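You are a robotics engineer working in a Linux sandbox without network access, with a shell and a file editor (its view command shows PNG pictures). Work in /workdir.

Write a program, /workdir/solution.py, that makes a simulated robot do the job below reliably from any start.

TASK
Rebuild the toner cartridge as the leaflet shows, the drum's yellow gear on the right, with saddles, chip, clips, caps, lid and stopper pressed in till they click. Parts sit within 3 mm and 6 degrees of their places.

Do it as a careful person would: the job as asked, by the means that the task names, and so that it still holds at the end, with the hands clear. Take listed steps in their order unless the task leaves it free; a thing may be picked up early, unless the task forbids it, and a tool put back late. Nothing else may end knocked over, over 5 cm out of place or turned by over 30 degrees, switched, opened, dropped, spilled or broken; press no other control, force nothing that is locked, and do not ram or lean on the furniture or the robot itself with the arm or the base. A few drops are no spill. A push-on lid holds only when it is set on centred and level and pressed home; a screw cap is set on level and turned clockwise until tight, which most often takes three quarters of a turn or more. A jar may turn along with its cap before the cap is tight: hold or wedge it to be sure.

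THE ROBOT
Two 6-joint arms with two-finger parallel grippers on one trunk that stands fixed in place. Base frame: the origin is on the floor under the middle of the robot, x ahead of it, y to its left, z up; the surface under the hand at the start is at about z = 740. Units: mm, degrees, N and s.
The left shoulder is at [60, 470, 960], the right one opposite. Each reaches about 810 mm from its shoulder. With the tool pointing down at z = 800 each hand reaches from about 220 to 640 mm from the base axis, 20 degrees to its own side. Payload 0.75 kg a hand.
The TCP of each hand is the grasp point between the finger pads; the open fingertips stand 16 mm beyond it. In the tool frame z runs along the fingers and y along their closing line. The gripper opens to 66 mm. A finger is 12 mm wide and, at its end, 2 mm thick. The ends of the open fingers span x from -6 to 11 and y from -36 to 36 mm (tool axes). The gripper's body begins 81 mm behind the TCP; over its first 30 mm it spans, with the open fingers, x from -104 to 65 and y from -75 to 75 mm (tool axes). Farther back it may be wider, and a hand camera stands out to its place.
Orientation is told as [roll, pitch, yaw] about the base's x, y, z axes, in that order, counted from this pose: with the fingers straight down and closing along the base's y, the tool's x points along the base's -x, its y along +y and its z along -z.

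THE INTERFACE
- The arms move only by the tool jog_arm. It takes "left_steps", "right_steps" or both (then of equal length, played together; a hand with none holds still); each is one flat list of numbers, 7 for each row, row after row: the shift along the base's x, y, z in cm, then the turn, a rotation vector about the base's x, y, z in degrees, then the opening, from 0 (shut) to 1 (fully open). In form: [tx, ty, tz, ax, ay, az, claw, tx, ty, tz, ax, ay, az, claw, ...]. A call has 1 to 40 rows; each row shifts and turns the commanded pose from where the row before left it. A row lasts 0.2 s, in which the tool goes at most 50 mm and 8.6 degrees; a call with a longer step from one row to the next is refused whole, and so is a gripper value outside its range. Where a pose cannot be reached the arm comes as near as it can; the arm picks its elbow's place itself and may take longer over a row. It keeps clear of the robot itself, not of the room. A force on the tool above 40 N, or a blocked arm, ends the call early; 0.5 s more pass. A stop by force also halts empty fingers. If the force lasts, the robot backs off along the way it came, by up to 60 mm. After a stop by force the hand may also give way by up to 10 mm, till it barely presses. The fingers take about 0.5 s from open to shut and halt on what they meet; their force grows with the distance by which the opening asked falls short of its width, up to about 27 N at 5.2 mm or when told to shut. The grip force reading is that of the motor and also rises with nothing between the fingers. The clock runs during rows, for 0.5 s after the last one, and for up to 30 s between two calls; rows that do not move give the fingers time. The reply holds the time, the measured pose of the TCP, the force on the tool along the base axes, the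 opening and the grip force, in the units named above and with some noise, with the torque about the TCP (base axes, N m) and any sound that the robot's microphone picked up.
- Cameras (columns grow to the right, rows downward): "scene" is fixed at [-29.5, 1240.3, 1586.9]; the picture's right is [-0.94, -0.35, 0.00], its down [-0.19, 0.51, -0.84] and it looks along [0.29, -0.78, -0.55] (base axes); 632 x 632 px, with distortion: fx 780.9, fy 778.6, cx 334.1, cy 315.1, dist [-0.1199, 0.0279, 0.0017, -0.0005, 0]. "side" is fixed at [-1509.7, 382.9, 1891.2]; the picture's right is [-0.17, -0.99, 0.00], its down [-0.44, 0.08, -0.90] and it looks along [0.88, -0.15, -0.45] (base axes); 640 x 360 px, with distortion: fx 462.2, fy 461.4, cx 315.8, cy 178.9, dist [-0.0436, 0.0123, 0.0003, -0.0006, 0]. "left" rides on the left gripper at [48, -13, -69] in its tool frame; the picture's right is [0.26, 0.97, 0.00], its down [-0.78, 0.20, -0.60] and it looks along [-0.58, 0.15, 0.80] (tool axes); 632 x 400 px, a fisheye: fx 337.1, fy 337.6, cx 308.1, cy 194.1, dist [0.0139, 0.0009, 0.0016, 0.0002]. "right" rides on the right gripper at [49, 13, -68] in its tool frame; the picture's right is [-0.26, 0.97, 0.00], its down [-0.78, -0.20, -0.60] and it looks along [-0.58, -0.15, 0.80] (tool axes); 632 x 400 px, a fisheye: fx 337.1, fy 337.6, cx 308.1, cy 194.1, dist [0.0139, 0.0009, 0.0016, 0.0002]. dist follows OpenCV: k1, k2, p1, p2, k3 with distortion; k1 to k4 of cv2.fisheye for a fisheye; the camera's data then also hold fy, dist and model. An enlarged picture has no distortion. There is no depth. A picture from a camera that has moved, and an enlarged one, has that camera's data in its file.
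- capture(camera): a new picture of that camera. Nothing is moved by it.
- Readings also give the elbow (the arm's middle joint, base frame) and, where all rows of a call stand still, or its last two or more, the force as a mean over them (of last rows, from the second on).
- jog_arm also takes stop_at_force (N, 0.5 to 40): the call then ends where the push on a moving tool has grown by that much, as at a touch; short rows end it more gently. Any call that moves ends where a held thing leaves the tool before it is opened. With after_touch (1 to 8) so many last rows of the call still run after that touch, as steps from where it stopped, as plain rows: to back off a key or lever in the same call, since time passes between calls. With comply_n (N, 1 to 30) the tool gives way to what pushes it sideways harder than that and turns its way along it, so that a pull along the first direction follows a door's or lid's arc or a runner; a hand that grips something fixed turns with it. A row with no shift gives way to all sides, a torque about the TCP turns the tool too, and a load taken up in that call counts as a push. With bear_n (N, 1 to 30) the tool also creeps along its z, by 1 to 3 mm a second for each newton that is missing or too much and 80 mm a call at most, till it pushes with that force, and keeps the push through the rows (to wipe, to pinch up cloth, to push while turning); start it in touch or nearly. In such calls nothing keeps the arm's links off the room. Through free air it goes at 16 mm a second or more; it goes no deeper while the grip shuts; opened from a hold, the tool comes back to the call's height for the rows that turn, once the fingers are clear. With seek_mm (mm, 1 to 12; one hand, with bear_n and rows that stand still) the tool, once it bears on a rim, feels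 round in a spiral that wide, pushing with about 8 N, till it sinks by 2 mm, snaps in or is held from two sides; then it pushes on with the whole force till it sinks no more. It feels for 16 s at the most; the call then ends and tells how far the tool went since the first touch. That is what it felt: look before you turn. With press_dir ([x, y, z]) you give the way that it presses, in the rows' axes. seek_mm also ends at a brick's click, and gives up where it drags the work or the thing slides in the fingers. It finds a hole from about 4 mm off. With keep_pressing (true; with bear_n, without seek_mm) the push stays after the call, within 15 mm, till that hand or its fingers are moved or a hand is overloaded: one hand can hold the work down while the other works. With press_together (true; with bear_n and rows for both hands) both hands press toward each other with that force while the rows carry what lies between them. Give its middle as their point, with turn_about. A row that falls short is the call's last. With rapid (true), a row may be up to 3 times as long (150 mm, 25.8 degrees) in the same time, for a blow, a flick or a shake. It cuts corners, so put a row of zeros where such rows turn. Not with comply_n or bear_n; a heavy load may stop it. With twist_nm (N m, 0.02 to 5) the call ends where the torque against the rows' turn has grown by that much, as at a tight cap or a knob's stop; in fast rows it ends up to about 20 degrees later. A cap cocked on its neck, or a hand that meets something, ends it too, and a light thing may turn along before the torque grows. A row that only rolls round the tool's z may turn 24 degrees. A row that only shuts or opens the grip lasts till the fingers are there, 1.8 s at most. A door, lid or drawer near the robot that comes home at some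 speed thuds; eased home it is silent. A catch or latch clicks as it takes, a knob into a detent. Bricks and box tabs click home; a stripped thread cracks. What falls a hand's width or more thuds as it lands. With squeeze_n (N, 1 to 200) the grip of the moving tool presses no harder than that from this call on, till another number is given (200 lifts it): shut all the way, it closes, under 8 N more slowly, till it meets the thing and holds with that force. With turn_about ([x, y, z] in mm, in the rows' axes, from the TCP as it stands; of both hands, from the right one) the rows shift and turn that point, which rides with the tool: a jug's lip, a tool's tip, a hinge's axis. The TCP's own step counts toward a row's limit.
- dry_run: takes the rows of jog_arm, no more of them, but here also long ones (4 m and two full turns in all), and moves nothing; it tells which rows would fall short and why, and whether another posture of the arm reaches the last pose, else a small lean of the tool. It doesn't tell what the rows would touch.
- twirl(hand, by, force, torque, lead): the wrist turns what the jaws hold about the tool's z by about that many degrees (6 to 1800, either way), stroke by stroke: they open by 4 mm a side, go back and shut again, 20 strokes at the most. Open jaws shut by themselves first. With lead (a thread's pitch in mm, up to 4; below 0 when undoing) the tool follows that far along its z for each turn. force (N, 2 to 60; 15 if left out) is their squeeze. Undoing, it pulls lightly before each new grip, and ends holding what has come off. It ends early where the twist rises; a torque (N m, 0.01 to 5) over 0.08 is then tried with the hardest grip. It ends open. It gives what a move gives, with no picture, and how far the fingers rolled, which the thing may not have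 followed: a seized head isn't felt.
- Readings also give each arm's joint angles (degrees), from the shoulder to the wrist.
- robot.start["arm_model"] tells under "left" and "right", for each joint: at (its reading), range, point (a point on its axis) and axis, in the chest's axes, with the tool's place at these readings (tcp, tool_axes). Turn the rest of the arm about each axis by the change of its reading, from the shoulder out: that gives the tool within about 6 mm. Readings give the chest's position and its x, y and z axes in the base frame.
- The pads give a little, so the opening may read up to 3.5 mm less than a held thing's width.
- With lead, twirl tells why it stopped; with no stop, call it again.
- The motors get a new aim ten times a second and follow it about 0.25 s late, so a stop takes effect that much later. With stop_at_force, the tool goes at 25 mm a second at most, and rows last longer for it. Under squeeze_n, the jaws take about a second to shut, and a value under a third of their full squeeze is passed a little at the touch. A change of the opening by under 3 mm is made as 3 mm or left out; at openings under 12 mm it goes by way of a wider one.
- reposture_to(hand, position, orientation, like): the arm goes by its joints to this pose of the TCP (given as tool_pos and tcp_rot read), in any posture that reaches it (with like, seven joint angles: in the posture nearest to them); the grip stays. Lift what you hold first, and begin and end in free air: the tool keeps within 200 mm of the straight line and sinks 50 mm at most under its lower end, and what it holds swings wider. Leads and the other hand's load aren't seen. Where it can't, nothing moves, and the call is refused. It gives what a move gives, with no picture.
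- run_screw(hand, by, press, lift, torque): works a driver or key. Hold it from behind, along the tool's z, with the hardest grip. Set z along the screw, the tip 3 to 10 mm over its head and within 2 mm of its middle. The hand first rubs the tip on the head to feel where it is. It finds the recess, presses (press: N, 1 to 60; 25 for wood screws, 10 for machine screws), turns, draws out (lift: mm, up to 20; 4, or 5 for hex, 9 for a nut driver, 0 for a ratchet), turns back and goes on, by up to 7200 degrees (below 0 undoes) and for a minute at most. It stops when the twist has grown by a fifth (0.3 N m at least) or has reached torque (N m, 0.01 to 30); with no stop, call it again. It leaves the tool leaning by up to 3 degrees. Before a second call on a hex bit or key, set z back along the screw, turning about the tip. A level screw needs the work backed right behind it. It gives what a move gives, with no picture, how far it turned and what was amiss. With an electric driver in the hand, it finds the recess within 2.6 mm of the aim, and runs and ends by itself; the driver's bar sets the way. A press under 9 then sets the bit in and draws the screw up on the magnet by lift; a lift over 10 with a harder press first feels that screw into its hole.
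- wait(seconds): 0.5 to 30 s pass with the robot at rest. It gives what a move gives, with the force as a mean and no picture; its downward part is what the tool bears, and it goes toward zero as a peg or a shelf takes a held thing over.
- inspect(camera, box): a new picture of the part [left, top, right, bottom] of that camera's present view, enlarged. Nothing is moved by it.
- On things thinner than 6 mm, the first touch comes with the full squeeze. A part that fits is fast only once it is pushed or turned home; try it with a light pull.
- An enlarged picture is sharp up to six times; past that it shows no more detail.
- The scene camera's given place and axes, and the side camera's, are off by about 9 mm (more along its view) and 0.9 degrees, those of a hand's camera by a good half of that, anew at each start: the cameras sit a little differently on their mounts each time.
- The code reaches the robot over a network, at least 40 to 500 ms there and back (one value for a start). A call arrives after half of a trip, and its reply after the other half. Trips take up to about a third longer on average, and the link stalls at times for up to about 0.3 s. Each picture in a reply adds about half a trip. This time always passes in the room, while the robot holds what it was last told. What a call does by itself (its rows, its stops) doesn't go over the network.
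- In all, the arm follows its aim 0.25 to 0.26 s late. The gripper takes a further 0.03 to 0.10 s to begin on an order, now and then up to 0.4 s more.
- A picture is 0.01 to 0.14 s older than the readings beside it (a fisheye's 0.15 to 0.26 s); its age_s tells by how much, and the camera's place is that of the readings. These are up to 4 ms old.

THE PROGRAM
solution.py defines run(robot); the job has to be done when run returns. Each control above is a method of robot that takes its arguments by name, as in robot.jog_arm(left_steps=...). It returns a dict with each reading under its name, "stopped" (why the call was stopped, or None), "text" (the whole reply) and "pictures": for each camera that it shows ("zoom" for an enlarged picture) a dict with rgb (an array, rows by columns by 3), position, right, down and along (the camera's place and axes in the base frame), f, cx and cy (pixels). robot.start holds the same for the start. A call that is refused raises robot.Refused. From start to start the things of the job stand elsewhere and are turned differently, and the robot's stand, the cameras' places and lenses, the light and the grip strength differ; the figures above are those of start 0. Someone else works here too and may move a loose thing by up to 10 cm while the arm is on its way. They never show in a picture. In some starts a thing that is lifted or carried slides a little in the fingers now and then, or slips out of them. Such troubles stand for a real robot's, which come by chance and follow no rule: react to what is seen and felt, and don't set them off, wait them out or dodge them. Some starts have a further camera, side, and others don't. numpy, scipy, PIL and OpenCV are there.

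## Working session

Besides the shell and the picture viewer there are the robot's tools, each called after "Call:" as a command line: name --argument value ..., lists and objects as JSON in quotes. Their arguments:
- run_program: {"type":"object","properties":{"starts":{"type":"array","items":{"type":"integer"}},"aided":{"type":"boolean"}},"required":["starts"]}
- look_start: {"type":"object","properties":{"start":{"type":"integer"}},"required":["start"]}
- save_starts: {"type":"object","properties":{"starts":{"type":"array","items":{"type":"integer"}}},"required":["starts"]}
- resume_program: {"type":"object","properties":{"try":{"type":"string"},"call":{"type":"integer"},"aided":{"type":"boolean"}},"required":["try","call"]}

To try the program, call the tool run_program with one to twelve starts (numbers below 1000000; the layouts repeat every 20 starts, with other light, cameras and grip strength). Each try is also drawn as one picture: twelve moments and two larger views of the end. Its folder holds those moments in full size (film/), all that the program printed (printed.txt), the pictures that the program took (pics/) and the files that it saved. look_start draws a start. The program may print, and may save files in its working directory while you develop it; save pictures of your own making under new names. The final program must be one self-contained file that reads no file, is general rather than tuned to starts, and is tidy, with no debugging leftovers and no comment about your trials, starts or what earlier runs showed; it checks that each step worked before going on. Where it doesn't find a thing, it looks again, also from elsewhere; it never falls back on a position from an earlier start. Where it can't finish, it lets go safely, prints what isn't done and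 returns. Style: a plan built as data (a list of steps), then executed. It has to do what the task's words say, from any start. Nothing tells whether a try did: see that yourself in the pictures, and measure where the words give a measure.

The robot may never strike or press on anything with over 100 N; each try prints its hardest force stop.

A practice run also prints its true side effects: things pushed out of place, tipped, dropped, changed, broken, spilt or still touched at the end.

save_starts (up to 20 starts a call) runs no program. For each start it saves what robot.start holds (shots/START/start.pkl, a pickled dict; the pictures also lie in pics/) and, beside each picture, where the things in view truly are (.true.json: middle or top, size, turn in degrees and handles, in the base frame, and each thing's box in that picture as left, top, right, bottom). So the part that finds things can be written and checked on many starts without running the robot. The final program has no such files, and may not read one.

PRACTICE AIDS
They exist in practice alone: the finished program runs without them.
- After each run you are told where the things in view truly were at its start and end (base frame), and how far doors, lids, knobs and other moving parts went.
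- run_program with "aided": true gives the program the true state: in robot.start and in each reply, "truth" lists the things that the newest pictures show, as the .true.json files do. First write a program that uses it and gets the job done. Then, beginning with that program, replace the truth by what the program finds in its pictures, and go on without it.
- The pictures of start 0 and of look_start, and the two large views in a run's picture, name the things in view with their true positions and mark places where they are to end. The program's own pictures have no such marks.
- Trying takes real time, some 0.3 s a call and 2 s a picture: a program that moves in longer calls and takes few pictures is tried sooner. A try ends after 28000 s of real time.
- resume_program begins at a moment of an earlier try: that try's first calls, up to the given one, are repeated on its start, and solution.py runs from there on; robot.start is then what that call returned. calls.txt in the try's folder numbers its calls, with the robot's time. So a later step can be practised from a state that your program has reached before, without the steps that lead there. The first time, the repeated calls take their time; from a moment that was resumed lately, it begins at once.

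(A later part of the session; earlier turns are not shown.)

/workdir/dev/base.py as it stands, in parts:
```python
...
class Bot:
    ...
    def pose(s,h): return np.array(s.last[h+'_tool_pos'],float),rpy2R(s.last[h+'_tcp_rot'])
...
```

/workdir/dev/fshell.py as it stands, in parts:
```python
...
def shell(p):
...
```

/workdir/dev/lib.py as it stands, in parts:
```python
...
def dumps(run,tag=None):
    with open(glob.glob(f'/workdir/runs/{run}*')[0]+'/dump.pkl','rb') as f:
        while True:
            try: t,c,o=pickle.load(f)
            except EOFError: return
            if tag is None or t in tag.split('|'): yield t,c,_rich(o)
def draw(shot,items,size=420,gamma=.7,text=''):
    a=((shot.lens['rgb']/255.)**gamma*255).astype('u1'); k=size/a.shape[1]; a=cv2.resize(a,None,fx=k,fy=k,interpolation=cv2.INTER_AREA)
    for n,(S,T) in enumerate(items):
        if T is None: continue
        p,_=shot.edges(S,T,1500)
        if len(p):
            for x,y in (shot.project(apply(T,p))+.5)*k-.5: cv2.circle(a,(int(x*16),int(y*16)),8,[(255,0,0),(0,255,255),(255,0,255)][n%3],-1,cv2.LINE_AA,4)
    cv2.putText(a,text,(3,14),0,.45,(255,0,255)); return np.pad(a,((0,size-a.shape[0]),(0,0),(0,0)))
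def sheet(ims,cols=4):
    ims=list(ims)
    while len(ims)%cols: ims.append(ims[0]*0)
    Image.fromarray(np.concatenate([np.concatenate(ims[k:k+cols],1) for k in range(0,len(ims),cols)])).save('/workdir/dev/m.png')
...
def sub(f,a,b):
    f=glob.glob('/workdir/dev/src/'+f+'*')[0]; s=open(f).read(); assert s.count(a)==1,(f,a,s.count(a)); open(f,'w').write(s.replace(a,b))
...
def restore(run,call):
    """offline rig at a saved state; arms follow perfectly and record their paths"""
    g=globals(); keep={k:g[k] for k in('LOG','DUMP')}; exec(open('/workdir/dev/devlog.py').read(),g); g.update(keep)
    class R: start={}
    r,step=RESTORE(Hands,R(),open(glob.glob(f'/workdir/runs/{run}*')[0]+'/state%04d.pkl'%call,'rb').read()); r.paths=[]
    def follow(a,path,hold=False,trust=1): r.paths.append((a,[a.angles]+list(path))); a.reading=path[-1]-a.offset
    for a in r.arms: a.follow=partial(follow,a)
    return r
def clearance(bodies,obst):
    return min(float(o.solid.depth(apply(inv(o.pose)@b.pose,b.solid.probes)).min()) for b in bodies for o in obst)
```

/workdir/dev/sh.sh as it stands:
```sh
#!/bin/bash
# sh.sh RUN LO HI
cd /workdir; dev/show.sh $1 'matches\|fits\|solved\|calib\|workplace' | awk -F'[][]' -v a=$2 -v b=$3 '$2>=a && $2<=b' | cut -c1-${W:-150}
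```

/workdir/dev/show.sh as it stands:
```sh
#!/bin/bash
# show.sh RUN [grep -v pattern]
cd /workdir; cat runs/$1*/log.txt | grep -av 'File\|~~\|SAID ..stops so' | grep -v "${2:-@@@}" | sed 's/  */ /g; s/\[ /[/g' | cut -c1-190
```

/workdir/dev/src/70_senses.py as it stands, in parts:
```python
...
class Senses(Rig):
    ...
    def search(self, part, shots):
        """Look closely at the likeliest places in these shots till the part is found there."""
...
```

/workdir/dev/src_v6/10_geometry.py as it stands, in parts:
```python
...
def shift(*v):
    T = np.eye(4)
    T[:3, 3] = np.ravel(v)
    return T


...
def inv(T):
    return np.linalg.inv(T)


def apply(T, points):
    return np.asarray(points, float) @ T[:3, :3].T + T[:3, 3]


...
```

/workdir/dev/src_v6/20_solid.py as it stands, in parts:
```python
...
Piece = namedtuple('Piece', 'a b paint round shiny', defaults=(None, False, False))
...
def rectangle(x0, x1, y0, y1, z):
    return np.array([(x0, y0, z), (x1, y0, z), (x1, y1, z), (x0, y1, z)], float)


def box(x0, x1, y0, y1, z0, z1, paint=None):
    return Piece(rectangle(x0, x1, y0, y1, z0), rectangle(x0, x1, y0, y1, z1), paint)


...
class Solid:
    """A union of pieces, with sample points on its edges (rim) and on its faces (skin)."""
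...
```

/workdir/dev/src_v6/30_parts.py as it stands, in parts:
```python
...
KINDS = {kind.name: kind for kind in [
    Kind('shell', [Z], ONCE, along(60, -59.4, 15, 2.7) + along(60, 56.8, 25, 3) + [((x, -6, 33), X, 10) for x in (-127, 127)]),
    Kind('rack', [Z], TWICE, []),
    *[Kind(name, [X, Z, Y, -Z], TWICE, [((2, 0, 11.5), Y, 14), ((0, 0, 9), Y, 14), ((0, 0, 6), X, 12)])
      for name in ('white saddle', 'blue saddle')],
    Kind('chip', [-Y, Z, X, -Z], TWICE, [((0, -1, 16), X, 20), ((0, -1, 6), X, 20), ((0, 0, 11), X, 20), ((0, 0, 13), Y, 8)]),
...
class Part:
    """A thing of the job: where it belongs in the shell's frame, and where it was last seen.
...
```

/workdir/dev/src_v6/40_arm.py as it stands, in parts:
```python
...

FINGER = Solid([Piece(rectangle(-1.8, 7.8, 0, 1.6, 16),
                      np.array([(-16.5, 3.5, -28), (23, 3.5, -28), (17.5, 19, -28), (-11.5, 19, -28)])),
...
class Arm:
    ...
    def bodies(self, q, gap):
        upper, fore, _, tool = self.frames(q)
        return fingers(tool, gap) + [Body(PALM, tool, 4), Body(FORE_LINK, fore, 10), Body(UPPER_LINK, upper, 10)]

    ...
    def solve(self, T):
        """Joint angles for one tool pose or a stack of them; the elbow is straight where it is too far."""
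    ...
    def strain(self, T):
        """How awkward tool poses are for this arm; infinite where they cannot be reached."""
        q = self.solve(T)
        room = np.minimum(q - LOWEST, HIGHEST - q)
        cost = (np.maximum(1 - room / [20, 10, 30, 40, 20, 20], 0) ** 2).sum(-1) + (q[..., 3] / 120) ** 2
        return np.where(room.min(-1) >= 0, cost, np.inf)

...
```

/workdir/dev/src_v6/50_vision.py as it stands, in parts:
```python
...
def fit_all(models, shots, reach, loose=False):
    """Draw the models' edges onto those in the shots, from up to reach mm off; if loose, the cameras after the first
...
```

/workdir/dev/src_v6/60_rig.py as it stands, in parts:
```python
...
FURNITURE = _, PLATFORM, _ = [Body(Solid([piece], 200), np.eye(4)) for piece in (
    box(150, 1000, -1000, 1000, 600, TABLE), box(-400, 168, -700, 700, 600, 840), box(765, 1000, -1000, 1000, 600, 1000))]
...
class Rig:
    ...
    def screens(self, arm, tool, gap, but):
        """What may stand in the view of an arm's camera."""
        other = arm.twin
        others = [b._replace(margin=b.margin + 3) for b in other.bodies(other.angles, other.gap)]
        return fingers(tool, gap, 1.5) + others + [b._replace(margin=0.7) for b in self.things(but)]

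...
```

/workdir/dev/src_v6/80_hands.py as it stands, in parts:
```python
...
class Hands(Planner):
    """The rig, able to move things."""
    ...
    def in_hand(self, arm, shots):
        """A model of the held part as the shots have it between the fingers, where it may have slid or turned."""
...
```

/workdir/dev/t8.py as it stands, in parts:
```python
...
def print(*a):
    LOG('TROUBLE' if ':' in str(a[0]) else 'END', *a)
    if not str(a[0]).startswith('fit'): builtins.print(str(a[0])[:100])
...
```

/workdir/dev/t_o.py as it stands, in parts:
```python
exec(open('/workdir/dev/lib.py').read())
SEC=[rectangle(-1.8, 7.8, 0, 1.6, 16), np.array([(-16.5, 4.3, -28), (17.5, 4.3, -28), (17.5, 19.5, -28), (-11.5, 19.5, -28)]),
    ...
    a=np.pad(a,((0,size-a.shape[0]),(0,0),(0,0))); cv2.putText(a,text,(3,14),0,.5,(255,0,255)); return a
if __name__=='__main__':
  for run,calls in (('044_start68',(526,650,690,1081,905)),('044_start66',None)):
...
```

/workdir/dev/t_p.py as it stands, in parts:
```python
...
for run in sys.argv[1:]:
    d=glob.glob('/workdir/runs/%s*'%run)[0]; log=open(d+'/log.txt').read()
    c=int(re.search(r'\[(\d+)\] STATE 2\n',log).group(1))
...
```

View /workdir/dev/m.png

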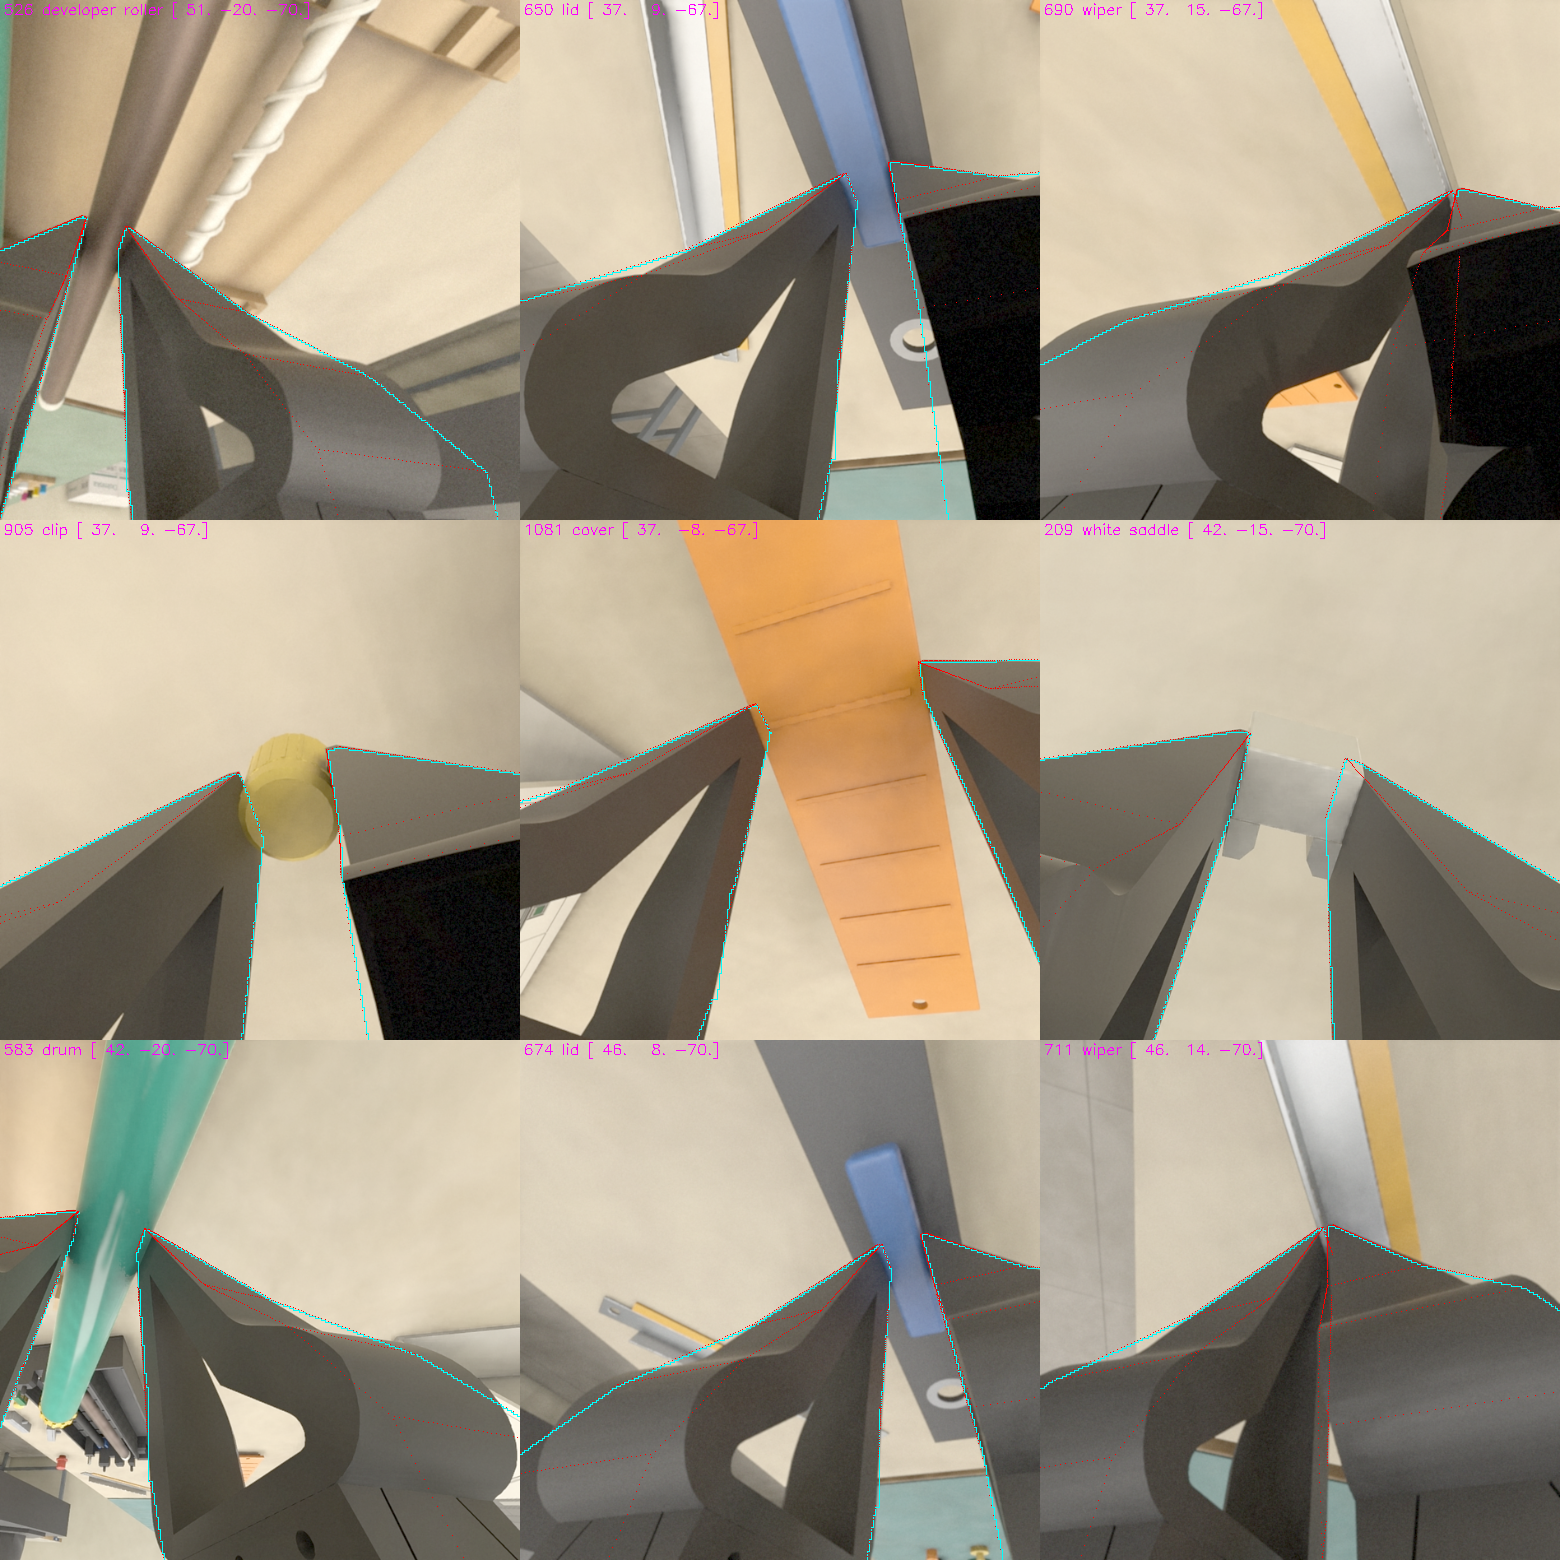

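```bash
cd /workdir; export OMP_NUM_THREADS=1 OPENBLAS_NUM_THREADS=1; python3 - <<'E'
exec(open('/workdir/dev/ed.py').read())
s=open('/workdir/dev/src/40_arm.py').read(); i=s.index('FINGER = Solid'); j=s.index('PALM = ')
s=s[:i]+'''FINGER_SECTIONS = [rectangle(-1.8, 7.8, 0, 1.6, 16), np.array([(-16.5, 4.3, -28), (17.5, 4.3, -28), (17.5, 19.5, -28), (-11.5, 19.5, -28)]),
                   rectangle(-24, 25, 6.3, 26, -46), rectangle(-24, 27, 7.5, 28, -58), rectangle(-18, 24, 7.5, 22, -68)]
FINGER = Solid([Piece(a, b) for a, b in zip(FINGER_SECTIONS, FINGER_SECTIONS[1:])], 1.5)
'''+s[j:]
open('/workdir/dev/src/40_arm.py','w').write(s)
E
cat > dev/t_hand.py <<'E'
"""t_hand.py VARIANT NAMES RUNS: scatter of successive in-hand fits with no contact between"""
exec(open('/workdir/dev/lib.py').read())
import collections
OLD=Solid([Piece(rectangle(-1.8, 7.8, 0, 1.6, 16),np.array([(-16.5, 3.5, -28), (23, 3.5, -28), (17.5, 19, -28), (-11.5, 19, -28)])),Piece(rectangle(-16.5, 23, 3.5, 19, -28), rectangle(-24, 24, 4, 22, -45)),box(-18, 24, 2, 20, -68, -45)], 1.5)
def LOG(*a): pass
class A: pass
def sequences(run,names):
    d=glob.glob('/workdir/runs/%s*'%run)[0]; log=open(d+'/log.txt',errors='ignore').read()
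    takes=[int(c) for c in re.findall(r'\[(\d+)\]\s+gripped',log)]; ends=[int(c) for c in re.findall(r'\[(\d+)\]\s+(?:down|close in|TROUBLE)',log)]
    seqs=collections.defaultdict(list)
    for t,c,o in dumps(run,'hand'):
        if o[0][0] in names:
            t0=max(x for x in takes if x<c)
            if not any(t0<e<c for e in ends): seqs[t0].append((c,o))
    return [s for s in seqs.values() if len(s)>1]
def tool_of(shot):
    f0,f1=shot.screens[0].pose,shot.screens[1].pose; gap=np.linalg.norm(f0[:3,3]-f1[:3,3]); return f0@shift(-Y*gap/2),gap
def refit(o,grasp,own,other):
    shots=[it[1] for it in o]; tool,gap=tool_of(shots[0])
    for s in shots:
        s.screens=[b._replace(margin=own if k<2 else other if k<4 else b.margin) for k,b in enumerate(s.screens)]
    a=A(); a.tool=tool; a.gap=gap; a.held=Part(o[0][0]); a.grasp=inv(o[0][2])@tool if grasp is None else grasp
    m=Hands.in_hand(None,a,shots); pose,found=fit_all([m],shots,2)[0] if len(shots)>1 else (m.pose,0)
    return inv(pose)@tool,tool,a.held
if __name__=='__main__':
    var=sys.argv[1]; names=sys.argv[2].replace('_',' ').split(','); R=collections.defaultdict(list); t0=time.time()
    for run in sys.argv[3:]:
        for seq in sequences(run,names):
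            G=[]; g=None
            for c,o in seq:
                if var=='log': tool,_=tool_of(o[0][1]); g=inv(o[0][3])@tool; part=Part(o[0][0])
                else: g,tool,part=refit(o,g,*map(float,var.split(',')))
                G.append(g)
            P=part.ends if part.kind.long else np.zeros((1,3))
            for (c,o),a,b in list(zip(seq[1:],G,G[1:])):
                d=apply(a@inv(b),P)-P
                if part.kind.rolls: d=(apply(inv(b),P)-apply(inv(a),P))
                ang=np.degrees(np.arccos(min(1,(a@inv(b))[2,2])))
                R[part.name,len(o)>1].append((np.abs(d).max(0),ang,run[:3]+run[-2:],c))
    for k in sorted(R):
        D=np.array([x[0] for x in R[k]]); H=np.hypot(D[:,0],D[:,1]); ang=np.array([x[1] for x in R[k]])
        print(k,len(D),'xy med/90/max',np.percentile(H,[50,90,100]).round(2),'x',np.percentile(D[:,0],[50,90]).round(1),'z',np.percentile(D[:,2],[50,90,100]).round(2),'tilt',np.percentile(ang,[50,90]).round(1),[R[k][i][2:] for i in np.argsort(-H)[:3]])
    print(time.time()-t0)
E
R="044_start66 044_start67 044_start68 044_start69 044_start70 044_start71 044_start72 044_start78 044_start83 044_start85"; (python3 dev/t_hand.py log clip,white_saddle,chip,cap $R > /tmp/a.txt &  python3 dev/t_hand.py 0.25,1 clip,white_saddle,chip,cap $R > /tmp/b.txt; wait); cat /tmp/a.txt /tmp/b.txt
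```

```text
('cap', False) 44 xy med/90/max [0.19 0.9  2.93] x [0.1 0.9] z [0.25 0.6  2.32] tilt [0.5 2.5] [('04483', 801), ('04471', 792), ('04483', 852)]
('cap', True) 17 xy med/90/max [0.21 0.4  0.7 ] x [0.1 0.3] z [0.59 1.11 1.47] tilt [0.6 1.1] [('04483', 857), ('04466', 897), ('04470', 808)]
('chip', False) 28 xy med/90/max [0.11 0.62 2.24] x [0.  0.1] z [0.1  0.5  1.65] tilt [0.3 0.8] [('04485', 202), ('04469', 292), ('04470', 333)]
('chip', True) 9 xy med/90/max [0.22 0.6  0.73] x [0.1 0.1] z [0.17 0.62 0.67] tilt [0.5 2.5] [('04469', 298), ('04485', 262), ('04468', 331)]
('clip', False) 58 xy med/90/max [0.16 0.59 1.46] x [0.1 0.5] z [0.23 1.24 2.87] tilt [0.3 0.9] [('04469', 831), ('04468', 251), ('04472', 850)]
('clip', True) 9 xy med/90/max [0.51 2.79 3.86] x [0.2 1.6] z [0.8  2.94 3.36] tilt [1. 2.] [('04468', 914), ('04469', 837), ('04472', 856)]
('white saddle', False) 24 xy med/90/max [0.18 0.44 0.95] x [0.2 0.4] z [0.1  0.37 1.77] tilt [0.3 1.3] [('04471', 369), ('04466', 368), ('04468', 391)]
('white saddle', True) 10 xy med/90/max [0.18 0.95 1.3 ] x [0.2 0.9] z [0.26 0.48 0.61] tilt [0.6 1.4] [('04470', 397), ('04483', 389), ('04472', 386)]
28.360828638076782
('cap', False) 44 xy med/90/max [0.12 0.57 2.85] x [0.1 0.5] z [0.13 0.59 1.16] tilt [0.5 2.6] [('04483', 801), ('04471', 792), ('04483', 852)]
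('cap', True) 17 xy med/90/max [0.2  0.37 0.81] x [0.1 0.3] z [0.27 0.85 1.05] tilt [0.5 0.9] [('04483', 857), ('04469', 803), ('04471', 797)]
('chip', False) 28 xy med/90/max [0.13 0.68 1.82] x [0.1 0.1] z [0.13 0.4  1.62] tilt [0.4 0.9] [('04485', 202), ('04469', 292), ('04468', 324)]
('chip', True) 9 xy med/90/max [0.24 0.68 0.68] x [0.1 0.2] z [0.29 0.8  0.99] tilt [0.5 2.7] [('04466', 338), ('04469', 298), ('04468', 331)]
('clip', False) 58 xy med/90/max [0.08 0.38 2.71] x [0.1 0.2] z [0.11 0.35 3.  ] tilt [0.2 0.7] [('04468', 966), ('04485', 995), ('04485', 998)]
('clip', True) 9 xy med/90/max [0.27 0.69 0.79] x [0.2 0.6] z [0.38 1.35 1.44] tilt [0.9 1.1] [('04470', 1103), ('04468', 914), ('04471', 864)]
('white saddle', False) 24 xy med/90/max [0.17 0.28 0.88] x [0.1 0.3] z [0.1  0.4  1.81] tilt [0.3 1.4] [('04471', 369), ('04466', 368), ('04468', 391)]
('white saddle', True) 10 xy med/90/max [0.16 0.92 1.25] x [0.1 0.9] z [0.25 0.42 0.75] tilt [0.5 0.8] [('04470', 397), ('04472', 386), ('04483', 389)]
46.18176221847534
```

```bash
cd /workdir; export OMP_NUM_THREADS=1 OPENBLAS_NUM_THREADS=1; f() { W=120 dev/sh.sh $@ | grep -v 'shell \[\|joint\|approach\|close in\|STEP\|STATE\|press [48] \|press 1[26]' ; }; f 044_start67 845 876; echo; f 044_start70 852 899; echo; f 044_start70 935 1043 | head -32; echo;  f 044_start85 835 928 | head -24
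```

```text
[846] last look clip 1.31 [-0.99 -1.01 0.68 0.04 0. 9.25]
[846] take clip right 25 [-1.15 -0.95 0.68 0.04 0. 9.25]
[851] gripped 12.0 13 [-1.02 -0.06 -1.48 -0.09 0.37 0.41]
[853] in hand clip 0.91 [-1.07 -0.18 0.99 -0.04 -1.75 -0.03] 12.0 True
[857] in hand clip 0.9 [-0.29 -0.06 0.65 -0.12 0.06 -0.02] 12.0 True
[858] observer False
[860] in hand clip 0.97 [0.07 0.08 -0.15 0.04 0.25 -0.05] 12.0 True
[863] down (0, 0) [0.21 -0.43 8.11 0.21 -0.43 8.11]
[868] press 20 [-0.93 0.42 -6.8 ] [0. 0.2 22.7] 12.0
[869] press 24 [-0.85 -1.37 -14.39] [1.8 2.3 20.8] 11.2
[870] press 28 [-0.55 -1.23 -14.7 ] [0.7 1.9 34.8] 11.2
[870] pressed False [1.44 -1. -6.57 1.44 -1. -6.57]
[873] in hand clip 0.85 [-2.27 -0.58 -4.83 -0.08 -4.08 0.01] 11.2 True
[873] rests [1.55 0.7 0.27 1.55 0.7 0.27]
[876] in hand clip 0.94 [0.29 0.17 -0.57 -0.1 -0.02 0.06] 11.2 True
[876] TROUBLE fit the clip: the clip sits askew in the fingers

[854] find shell 0.67 [0.87 -0.12 0.29 0.15 0.01 -0.34]
[854] plan clip 0.5 L(318,177,up2)0°w13=0.2 L(415,107,up2)0°w13=0.2
[859] last look clip 0.0 [0. 0. 0. 0. 0. 0.]
[859] TROUBLE fit the clip: the clip is not where it was
[865] find shell 0.64 [0.09 0.23 -0.08 0.25 -0.41 0.15]
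[867] recognise clip 0.0 0.0 [321.27 160.64 747.4 ] [1. 0. -0.] -55
[878] candidate clip 0.91 [387.5 160. 746.95]
[880] recognise clip 1.23 0.27 [389.27 160.21 747.35] [0. 0. 1.] 0
[880] plan clip 1.96 L(389,160,up2)22°w13=0.8 L(415,107,up2)23°w13=1.2
[883] last look clip 1.31 [0.37 -0.5 0.87 0.09 0.04 -3.81]
[883] take clip left 20 [0.36 -1.07 0.86 0.09 0.04 -3.81]
[889] gripped 11.9 13 [0.72 0.6 -1.3 -0.14 -0.22 0.26]
[891] in hand clip 0.9 [0.27 -0.11 0.06 -0.34 -0.24 -0.16] 11.9 True
[896] in hand clip 0.85 [-0.54 0.34 1.08 -0.11 0.49 -0.02] 11.9 True
[897] observer False
[899] in hand clip 0.84 [0.91 -0.51 -1.67 -0.06 0.21 -0.08] 11.9 True
[899] TROUBLE fit the clip: the clip sits askew in the fingers

[939] down (0, 0) [-0.11 0.17 7.85 -0.11 0.17 7.85]
[944] press 20 [0.25 -3.25 -8.52] [-6.8 5.9 23.1] 11.6
[945] press 24 [0.15 -3.63 -12.74] [-0.2 -2.3 23.9] 11.2
[946] press 28 [0.48 -3.74 -13.26] [2.6 -4.8 34.4] 11.2
[946] pressed False [-3.91 -0.28 -5.44 -3.91 -0.28 -5.44]
[949] in hand clip 0.76 [-3.84 -0.58 3.24 -0.31 -15.14 0.09] 11.2 True
[949] rests [1.2 0.02 -5.98 1.2 0.02 -5.98]
[952] in hand clip 0.55 [-0.82 0.24 -4.81 0.08 -13.29 -0.02] 11.2 True
[960] down (0, 0) [-0.93 -0.11 7.64 -0.93 -0.11 7.64]
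[965] press 20 [-1.56 3.04 -6.01] [-0.1 2. 22.2] 11.2
[966] press 24 [-1.58 3.13 -6.19] [-0.8 1.5 24.2] 11.2
[967] press 28 [-1.77 3.26 -8.81] [0.4 -1.1 24.9] 11.2
[967] pressed False [2.35 1.6 -1.13 2.35 1.6 -1.13]
[970] in hand clip 0.86 [-3.09 0.54 0.91 0.48 -19.96 0.09] 11.2 True
[970] rests [4.82 3.26 -1.35 4.82 3.26 -1.35]
[973] in hand clip 0.9 [1.42 -0.21 -2.51 -0.09 -0.15 0.03] 11.2 True
[975] down (1, 0) [0.84 -0.82 8.12 0.84 -0.82 8.12]
[980] press 20 [-3.13 -0.34 -8.15] [-6.1 4.2 22.7] 11.2
[981] press 24 [-3.13 -0.34 -8.25] [-4.4 3. 27.2] 11.2
[982] press 28 [-2.92 -0.43 -8.06] [-1.1 1. 31.1] 11.2
[982] pressed False [0.42 2.15 0. 0.42 2.15 0. ]
[985] in hand clip 0.9 [-0.08 -0.01 -0.01 -0.04 0.08 0.03] 11.2 True
[985] rests [-0.99 2.49 0.53 -0.99 2.49 0.53]
[988] in hand clip 0.75 [0.88 -0.26 -0.33 0.3 6.28 0.23] 11.2 True
[993] down (-1, 0) [-1.19 0.52 5.84 -1.19 0.52 5.84]
[998] press 20 [-0.64 0.22 -4.93] [0.9 0.4 23.6] 11.2
[999] press 24 [-0.38 0.31 -5.14] [0.2 2. 26.2] 11.2
[1000] press 28 [-0.37 0.31 -5.25] [2. 0.4 30.9] 11.2
[1000] pressed False [-0.9 0.99 0.59 -0.9 0.99 0.59]
[1003] in hand clip 0.72 [-0.57 -0.33 0.24 -0.09 -0.26 -0.01] 11.2 True
[1003] rests [-0.46 1.57 1.28 -0.46 1.57 1.28]
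[1006] in hand clip 0.71 [-0.13 -0.3 0.26 -0.09 -0.72 -0.04] 11.2 True

[839] press 20 [-1.01 1.91 -2.74] [3.3 4.3 17.9] 12.0
[840] press 24 [-4.07 0.84 -9.86] [1.2 2.4 16.1] 11.7
[841] press 28 [-5.45 0.39 -17.06] [2.1 3.2 23. ] 11.7
[841] pressed False [-0.86 -5.41 -9. -0.86 -5.41 -9. ]
[844] in hand clip 0.76 [0.83 0.05 3.27 0.2 14.26 -0.04] 11.7 True
[844] rests [-2.61 -2.38 -10.57 -2.61 -2.38 -10.57]
[847] in hand clip 0.45 [-4.35 -0.23 2.25 -0.22 -18.59 0. ] 11.7 True
[849] down (0, 0) [-0.68 0.98 6.33 -0.68 0.98 6.33]
[854] press 20 [-5.37 0.63 -20.42] [-2.1 -1.7 24.9] 11.7
[855] press 24 [-5.37 0.63 -20.52] [-6. -4.4 28. ] 11.7
[856] press 28 [-5.27 0.63 -20.62] [-5.1 -2.7 29.7] 11.7
[856] pressed False [-1.25 -4.51 -14.26 -1.25 -4.51 -14.26]
[859] in hand clip 0.7 [-4.9 -1.18 -4.87 -0.5 -12.03 -0.17] 11.7 True
[859] rests [2.08 -3.98 -8.86 2.08 -3.98 -8.86]
[862] in hand clip 0.77 [-0.71 -0.37 -1.65 0.09 -11.88 0.13] 11.7 True
[866] down (1, 0) [0.68 -0.41 7.26 0.68 -0.41 7.26]
[871] press 20 [-0.45 1.38 -10.46] [-4.3 -1. 22.9] 11.7
[872] press 24 [-0.24 1.45 -10.89] [-4.3 -1.1 26.8] 11.7
[873] press 28 [-0.25 2.43 -11.75] [-5.7 -0.5 29.1] 11.7
[873] pressed False [-1.74 -0.54 -4.49 -1.74 -0.54 -4.49]
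[876] in hand clip 0.71 [0.32 0.07 -0.62 -0.02 -0.17 0.08] 11.7 True
[876] rests [-2.07 -0.46 -2.05 -2.07 -0.46 -2.05]
[879] in hand clip 0.71 [0.71 0.04 -1.18 -0.01 0.39 0.06] 11.7 True
[885] down (-1, 0) [-1.53 -0.36 6.12 -1.53 -0.36 6.12]
```

```bash
cd /workdir; export OMP_NUM_THREADS=1 OPENBLAS_NUM_THREADS=1; python3 - <<'E'
import glob,re
for d in sorted(glob.glob('runs/04[34]*')):
    L=open(d+'/log.txt',errors='ignore').read().split('\n'); cur=None; out=None; n=0
    for l in L:
        m=re.search(r'plan (.*?) [\d.]+ (.*)',l)
        if m: cur=m.group(1); plan=m.group(2).split()[-1]
        if cur!='clip': continue
        if 'gripped' in l: n=0
        if ' down ' in l:
            n+=1; v=re.findall(r'-?[\d.]+',l.split('[')[-1]); out='%s %s %s down %s %s %s |'%(d[5:8]+d[-2:],l.split(']')[0][1:],re.sub(r'\(.*\)|w.*','',plan),*v[:3])
        elif out and ' press ' in l:
            v=re.findall(r'-?[\d.]+',l.split('[')[2]); out+=' %s:%.1f'%(l.split()[2],float(v[2]))
        elif out and 'pressed' in l:
            if n==1: print(out,l.split()[2],' '.join(re.findall(r'-?[\d.]+',l.split('[')[-1])[:3]))
            out=None
E
python3 - <<'E'
exec(open('/workdir/dev/lib.py').read())
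ims=[]
for run,calls in (('044_start67',(860,873,876)),('044_start70',(935,936,937,938,949,952)),('044_start85',(828,829,830,831,832,833,844,847))):
    for t,c,o in dumps(run,'hand'):
        if c in calls:
            for n,shot,a,b in o:
                shot.screens=[x._replace(margin=.25) for x in shot.screens]
                ims.append(draw(shot,[(KINDS[n].solid,b)],380,text='%s %d'%(run,c)))
sheet(ims[:12])
E
```

```text
04356 754 R23° down -1.07 0.8 8.42 | 4:-6.4 8:-7.1 12:-8.0 True 0.47 -0.39 0.42
04356 786 R0° down -0.74 0.68 7.15 | 4:-2.9 8:-7.0 12:-8.2 True 0.12 -0.22 -1.02
04357 903 L30° down 0.05 0.55 6.01 | 4:-3.3 8:-3.6 12:-4.5 True -0.07 0.84 1.5
04357 939 R0° down 0.24 0.18 6.65 | 4:-4.3 8:-5.3 12:-6.6 True 1.23 -0.2 0.05
04359 875 L7° down 0.71 0.7 8.71 | 4:0.0 8:-0.1 12:-0.1 16:-0.3 20:-6.0 24:-6.2 28:-6.4 False 0.87 -0.86 2.32
04359 922 R0° down 0.26 0.64 6.49 | 4:-3.0 8:-6.5 12:-7.6 True 1.69 -0.57 -1.1
04360 789 L0° down 0.03 0.8 5.72 | 4:-3.1 8:-3.9 12:-4.8 True -0.32 0.3 0.91
04360 817 R0° down 0.34 0.27 4.87 | 4:-4.6 8:-4.9 12:-6.1 True 0.82 -0.02 -1.26
04361 947 L0° down -0.04 0.53 6.04 | 4:-3.7 8:-4.1 12:-5.1 True -0.98 -0.4 0.96
04361 983 R8° down 0.21 0.32 8.4 | 4:-2.6 8:-7.0 12:-8.1 True 1.14 -0.47 0.33
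04362 857 L0° down -0.01 0.54 5.57 | 4:-3.4 8:-4.0 12:-5.1 True -0.69 -0.11 0.48
04362 895 R0° down -0.13 -0.02 6.52 | 4:-2.6 8:-4.1 12:-5.1 True 0.33 -0.48 1.43
04363 892 L7° down 0.09 0.76 7.31 | 4:-3.2 8:-5.4 12:-6.5 True -0.37 0.54 0.82
04363 923 R0° down 0.08 0.69 7.25 | 4:-4.7 8:-7.1 True 1.06 0.08 0.16
04364 1196 L15° down -0.18 0.38 6.91 | 4:-4.5 8:-5.5 12:-6.7 True -0.48 0.29 0.18
04364 1231 R0° down -0.43 0.8 5.64 | 4:-3.5 8:-4.2 12:-4.4 16:-5.3 True 0.15 0.25 0.35
04466 932 L7° down 0.03 0.4 8.45 | 4:-5.0 8:-6.6 12:-7.9 True -1.07 -0.2 0.51
04466 967 R0° down 0.3 0.06 6.35 | 4:-3.4 8:-4.6 12:-5.7 True 0.83 -0.62 0.67
04467 832 L0° down 0.16 0.34 6.85 | 4:-2.5 8:-4.9 12:-6.2 True -0.3 0.05 0.6
04467 863 R8° down 0.21 -0.43 8.11 | 4:-0.1 8:-0.2 12:-0.3 16:-6.3 20:-6.8 24:-14.4 28:-14.7 False 1.44 -1. -6.57
04467 915 L23° down -0.48 0.94 6.71 | 4:-4.6 8:-5.0 12:-6.1 True -2.31 -0.39 0.6
04468 884 R22° down 0.53 0.06 5.47 | 4:-3.4 8:-3.8 12:-4.5 True 1.38 -0.59 0.97
04468 922 R0° down -0.03 -0.03 8.02 | 4:0.0 8:0.0 12:0.0 16:-0.4 20:-0.7 24:-11.3 28:-15.6 False 0.21 -5.12 -7.54
04468 971 R30° down -0.61 0.03 13.76 | 4:-0.0 8:-0.1 12:-0.1 False -0.7 0.18 13.65
04468 1017 R52° down 0.19 0.57 13.31 | 4:-0.0 8:-0.4 12:-0.6 False -0.99 3.24 12.73
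04468 1062 R45° down 0.28 0.59 5.39 | 4:-4.1 8:-4.5 12:-5.3 True -0.38 0.9 0.09
04469 842 R22° down -0.2 0.17 5.75 | 4:-4.2 8:-4.5 12:-5.6 True 0.21 -0.69 0.15
04469 873 R0° down -0.7 0.75 6.68 | 4:-2.7 8:-4.9 12:-6.0 True -0.09 0.2 0.69
04470 843 R0° down -0.31 0.34 6.53 | 4:-2.7 8:-4.2 12:-5.3 True -1.22 1.6 1.23
04470 939 L22° down -0.11 0.17 7.85 | 4:0.0 8:-0.3 12:-2.2 16:-6.2 20:-8.5 24:-12.7 28:-13.3 False -3.91 -0.28 -5.44
04470 1107 L52° down 0.53 0.56 5.24 | 4:-3.2 8:-3.6 12:-4.9 True -0.51 -0.52 0.32
04471 870 L0° down 0.1 0.65 7.12 | 4:-3.5 8:-5.5 12:-6.5 True -0.48 -0.06 0.64
04471 901 R0° down -0.9 0.67 8.37 | 4:0.0 8:-0.1 12:-0.2 16:-0.9 20:-6.5 24:-8.2 28:-12.9 False -0.73 -1.15 -4.57
04472 858 R23° down -0.05 0.48 7.72 | 4:-5.6 8:-6.4 12:-7.4 True 2.18 -2.04 0.33
04472 895 R0° down -0.54 1.11 9.23 | 4:-0.0 8:-0.0 12:-0.1 16:-0.2 20:-0.3 24:-0.4 28:-0.7 False -0.3 0.98 8.51
04483 900 L8° down 0.44 0.45 6.47 | 4:-4.5 8:-5.0 12:-6.3 True -0.52 -0.47 0.14
04483 934 R0° down -0.1 0.78 5.89 | 4:-4.6 8:-5.2 12:-6.3 True 0.83 0.13 -0.4
04485 803 R22° down -0.94 1.03 8.68 | 4:-6.8 8:-7.1 12:-7.2 16:-8.4 True 0.36 -0.18 0.3
04485 834 R0° down -0.54 0.14 8.03 | 4:-0.1 8:-0.2 12:-0.3 16:-0.8 20:-2.7 24:-9.9 28:-17.1 False -0.86 -5.41 -9.
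04485 1002 R52° down 0.06 0.28 6.31 | 4:-4.3 8:-5.0 12:-6.0 True -0.31 0.99 0.26
```

View /workdir/dev/m.png

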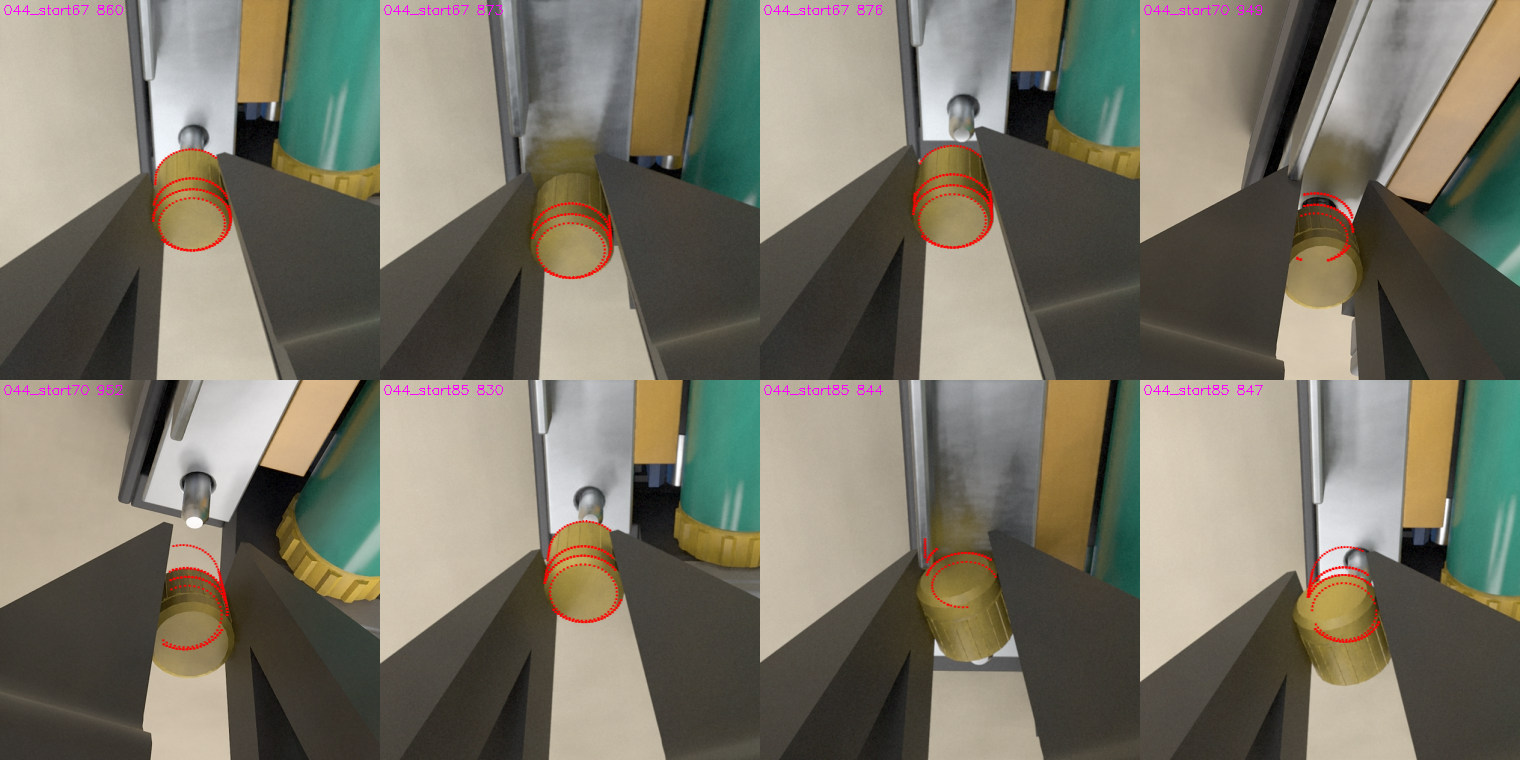

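```bash
cd /workdir; cat > dev/presses.py <<'E'
import glob,re,sys,collections,numpy as np
D=collections.defaultdict(list)
for d in sorted(sum((glob.glob('/workdir/runs/%s*'%r) for r in sys.argv[1:]),[])):
    L=open(d+'/log.txt',errors='ignore').read().split('\n'); cur=None; out=None
    for l in L:
        m=re.search(r'plan (.*?) [\d.]+ (.*)',l)
        if m: cur=m.group(1)
        if ' down ' in l:
            v=np.array(re.findall(r'-?[\d.]+',l.split('[')[-1]),float); out=dict(id=d.split('/')[-1][:3]+'/'+d.split('start')[-1]+l.split()[0],z=max(v[2],v[5]),xy=v[:2],h={})
        elif out and ' press ' in l: out['h'][int(l.split()[2])]=out['z']+float(re.findall(r'-?[\d.]+',l.split('[')[2])[2])
        elif out and 'pressed' in l: D[cur,l.split()[2]=='True'].append(out); out=None
for (k,ok),v in sorted(D.items()):
    if ok:
        print(k,len(v),'xy',np.mean([o['xy'] for o in v],0).round(2),np.std([o['xy'] for o in v],0).round(2),'down',np.percentile([o['z'] for o in v],[0,50,100]).round(1),*['%d:%s'%(f,np.percentile(h,[50,90,100]).round(1)) for f in (4,8,12,16) for h in [[o['h'][f] for o in v if f in o['h']]] if h])
    else:
        for o in v:
            if k!='clip' or '-v' in sys.argv: print('   no click',k,o['id'],o['xy'],o['z'],*['%.1f'%x for x in o['h'].values()])
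E
python3 dev/presses.py 042 043 044
```

```text
blue saddle 26 xy [-0.12 -0.09] [0.31 0.28] down [0.9 2.2 4.2] 4:[1.  1.1 1.3] 8:[0.9 1.  1.2] 12:[0.4 0.8 0.9] 16:[-0.4 -0.1  0.1]
cap 50 xy [-0.06 -0.04] [0.39 0.4 ] down [3.1 4.4 6.8] 4:[1.5 3.6 6.6] 8:[0.3 1.5 6.5] 12:[0.1 1.  6.4] 16:[6.4 6.4 6.4]
   no click chip 042/52[327] [-0.43  0.07] 7.69 6.5 4.2 4.2 4.2 4.2 4.2
   no click chip 042/52[345] [-0.53 -0.09] 7.38 5.9 5.0 4.9 4.8 4.8 4.8
   no click chip 042/52[365] [-0.06  0.3 ] 6.77 5.6 4.7 4.7 4.6 4.6 4.5
   no click chip 042/52[382] [-1.62  0.07] 5.9 5.1 2.8 2.8 2.8 2.8 2.8
   no click chip 042/52[398] [-2.31  1.62] 9.19 8.3 8.2 8.2 8.1 8.0 7.9
   no click chip 042/52[415] [-1.91 -0.39] 9.75 9.7 9.6 9.6
chip 27 xy [0.24 0.09] [0.51 0.49] down [6.  6.8 8.2] 4:[5.9 6.5 6.6] 8:[4.3 5.1 5.9] 12:[0.  1.6 4.2] 16:[0.  0.2 0.2]
clip 49 xy [-0.01  0.42] [0.38 0.34] down [4.9 6.5 9.3] 4:[2.8 5.2 6.9] 8:[1.6 2.3 2.7] 12:[0.5 1.3 1.5] 16:[0.3 0.3 0.3]
lid 25 xy [-0.43  0.53] [0.85 0.8 ] down [1.9 4.3 6.2] 4:[1.6 2.3 2.8] 8:[1.3 1.8 2.1] 12:[1.2 1.7 1.9] 16:[1.  1.7 1.9]
   no click stopper 044/66[772] [-0.5  -0.04] 7.68 7.7 7.5 7.5
stopper 25 xy [-0.33  0.27] [0.38 0.44] down [1.6 4.1 6.4] 4:[1.6 2.7 6.4] 8:[1.4 2.7 6.5] 12:[1.1 2.1 6.5] 16:[1.  2.  6.5]
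   no click white saddle 044/83[393] [0.55 0.17] 1.37 1.3 0.9 0.0 -0.3 -0.4 -0.4 -1.6
white saddle 25 xy [0.14 0.02] [0.41 0.32] down [1.  2.2 4. ] 4:[1.1 1.3 1.3] 8:[0.8 1.2 1.3] 12:[0.6 1.  1.2] 16:[-0.3  0.1  0.5]
```

```bash
cd /workdir; export OMP_NUM_THREADS=1 OPENBLAS_NUM_THREADS=1; cat > dev/t_ask.py <<'E'
exec(open('/workdir/dev/t_hand.py').read().split("if __name__")[0])
for d in sorted(sum((glob.glob('/workdir/runs/%s*'%r) for r in sys.argv[1:]),[])):
    log=open(d+'/log.txt',errors='ignore').read(); run=d.split('/')[-1]
    for c,name in re.findall(r'\[(\d+)\] TROUBLE .*?: the (.*) sits askew',log):
        c=int(c); st=max(int(x) for x in re.findall(r'\[(\d+)\] STATE',log) if int(x)<c)
        plan=[p for k,p in re.findall(r'\[(\d+)\] plan (.*)',log) if int(k)<c][-1]
        r=restore(run,st); last={}
        for t,k,o in dumps(run,'hand|shell'):
            if k>c: break
            last[t]=o
        part=next(p for p in r.parts if p.name==name and not p.fitted); r.shell.pose=last['shell'][0][3]
        tool,gap=tool_of(last['hand'][0][1]); pose=last['hand'][0][3]; grasp=inv(pose)@tool
        arm=r.arms[plan.split()[-1][0]=='R']
        seat=max((part.seat@s for s in part.kind.same),key=lambda s:np.trace((inv(pose)@r.shell.pose@s)[:3,:3]))
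        goal=r.shell.pose@shift(Z*(1 if part.push else 4))@seat@grasp; q=arm.solve(goal)
        B=arm.bodies(q,gap+1)
        print(run,c,plan,'| grasp',grasp[:3,3],'strain',arm.strain(goal),q.round(),'shell',[round(clearance([b],[r.shell.body]),1) for b in B[:3]],'furn',round(clearance(B,FURNITURE),1))
E
python3 dev/t_ask.py 042 043 044
```

```text
042_start46 327 white saddle 5.66 R(274,50,up0)38°w14=1.1 R(378,36,up2)52°w14=4.6 | grasp [12.87 -0.19 23.27] strain 0.6718756420219881 [  47.   48.   91.   96.   31. -125.] shell [2.7, 3.4, 4.0] furn 14.1
042_start50 734 cap 1.4 R(321,97,up2)23°w12=0.6 R(413,-124,up2)22°w12=0.8 | grasp [ 0.79  7.96 15.72] strain 0.09923892617144661 [ 54.  33.  99. -38.  39. -96.] shell [1.9, 1.6, 60.1] furn 41.7
043_start57 869 clip 0.5 L(293,225,up2)0°w13=0.3 L(356,149,up2)0°w13=0.2 | grasp [-1.94  8.56 18.93] strain 0.01608329828475388 [40. 43. 81. 15. 75. 32.] shell [-0.6, 2.7, 46.6] furn 36.2
043_start59 380 white saddle 5.05 R(287,159,up0)45°w14=2.6 R(371,117,up2)45°w14=2.5 | grasp [15.2  -0.33 21.57] strain 0.3164467855111446 [ 54.  56.  68.  56.  29. 102.] shell [4.9, 1.6, 4.0] furn 12.8
043_start59 410 white saddle 5.59 R(286,159,up0)38°w14=1.2 R(372,116,up2)52°w14=4.4 | grasp [12.84 -0.52 22.93] strain 0.564642654030244 [  53.   56.   72.   79.   28. -102.] shell [2.6, 3.1, 2.6] furn 12.4
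043_start62 542 auger 3.65 L(491,179,up2)22°w14=0.5 L(439,-90,up2)23°w14=3.2 | grasp [28.28 -0.14  9.2 ] strain inf [ 50.  68.  34.  17.  61. 134.] shell [0.1, -0.0, 32.4] furn 14.4
044_start66 368 white saddle 5.62 R(275,50,up0)38°w14=1.1 R(380,37,up2)52°w14=4.5 | grasp [12.03 -0.45 22.78] strain 0.6502649369114385 [  47.   48.   90.   95.   32. -125.] shell [1.9, 2.9, 3.8] furn 14.7
044_start67 876 clip 0.55 R(292,61,up2)7°w13=0.3 R(357,-85,up2)8°w13=0.3 | grasp [-0.77 -0.3  15.17] strain 0.00039770684993402155 [ 53.  40.  83.  -2.  59. 130.] shell [-0.2, -0.1, 55.6] furn 31.8
044_start68 361 white saddle 5.0 R(304,166,up0)45°w14=2.4 R(379,98,up2)45°w14=2.6 | grasp [14.85 -0.4  20.4 ] strain 0.4298942470623087 [53. 54. 73. 62. 27. 94.] shell [3.9, 1.4, 4.3] furn 13.0
044_start68 980 clip 1.63 R(398,-195,up2)30°w13=0.7 R(352,-131,up2)30°w13=0.9 | grasp [ 6.94  3.51 14.33] strain 0.013656766024461897 [ 56.  47.  73. -14.  81. -28.] shell [-0.0, 0.1, 49.7] furn 32.3
044_start70 899 clip 1.96 L(389,160,up2)22°w13=0.8 L(415,107,up2)23°w13=1.2 | grasp [ 9.31  0.68 15.71] strain 0.2281105658625467 [  49.   32.  102.  -20.   26. -144.] shell [1.1, 0.1, 43.7] furn 33.0
044_start83 349 white saddle 4.18 R(318,-192,up0)45°w14=1.7 R(393,110,up2)45°w14=2.5 | grasp [14.73 -0.33 19.78] strain 0.2923672644231234 [ 52.  57.  65.  55.  30. 100.] shell [3.2, 1.3, 4.4] furn 13.1
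```

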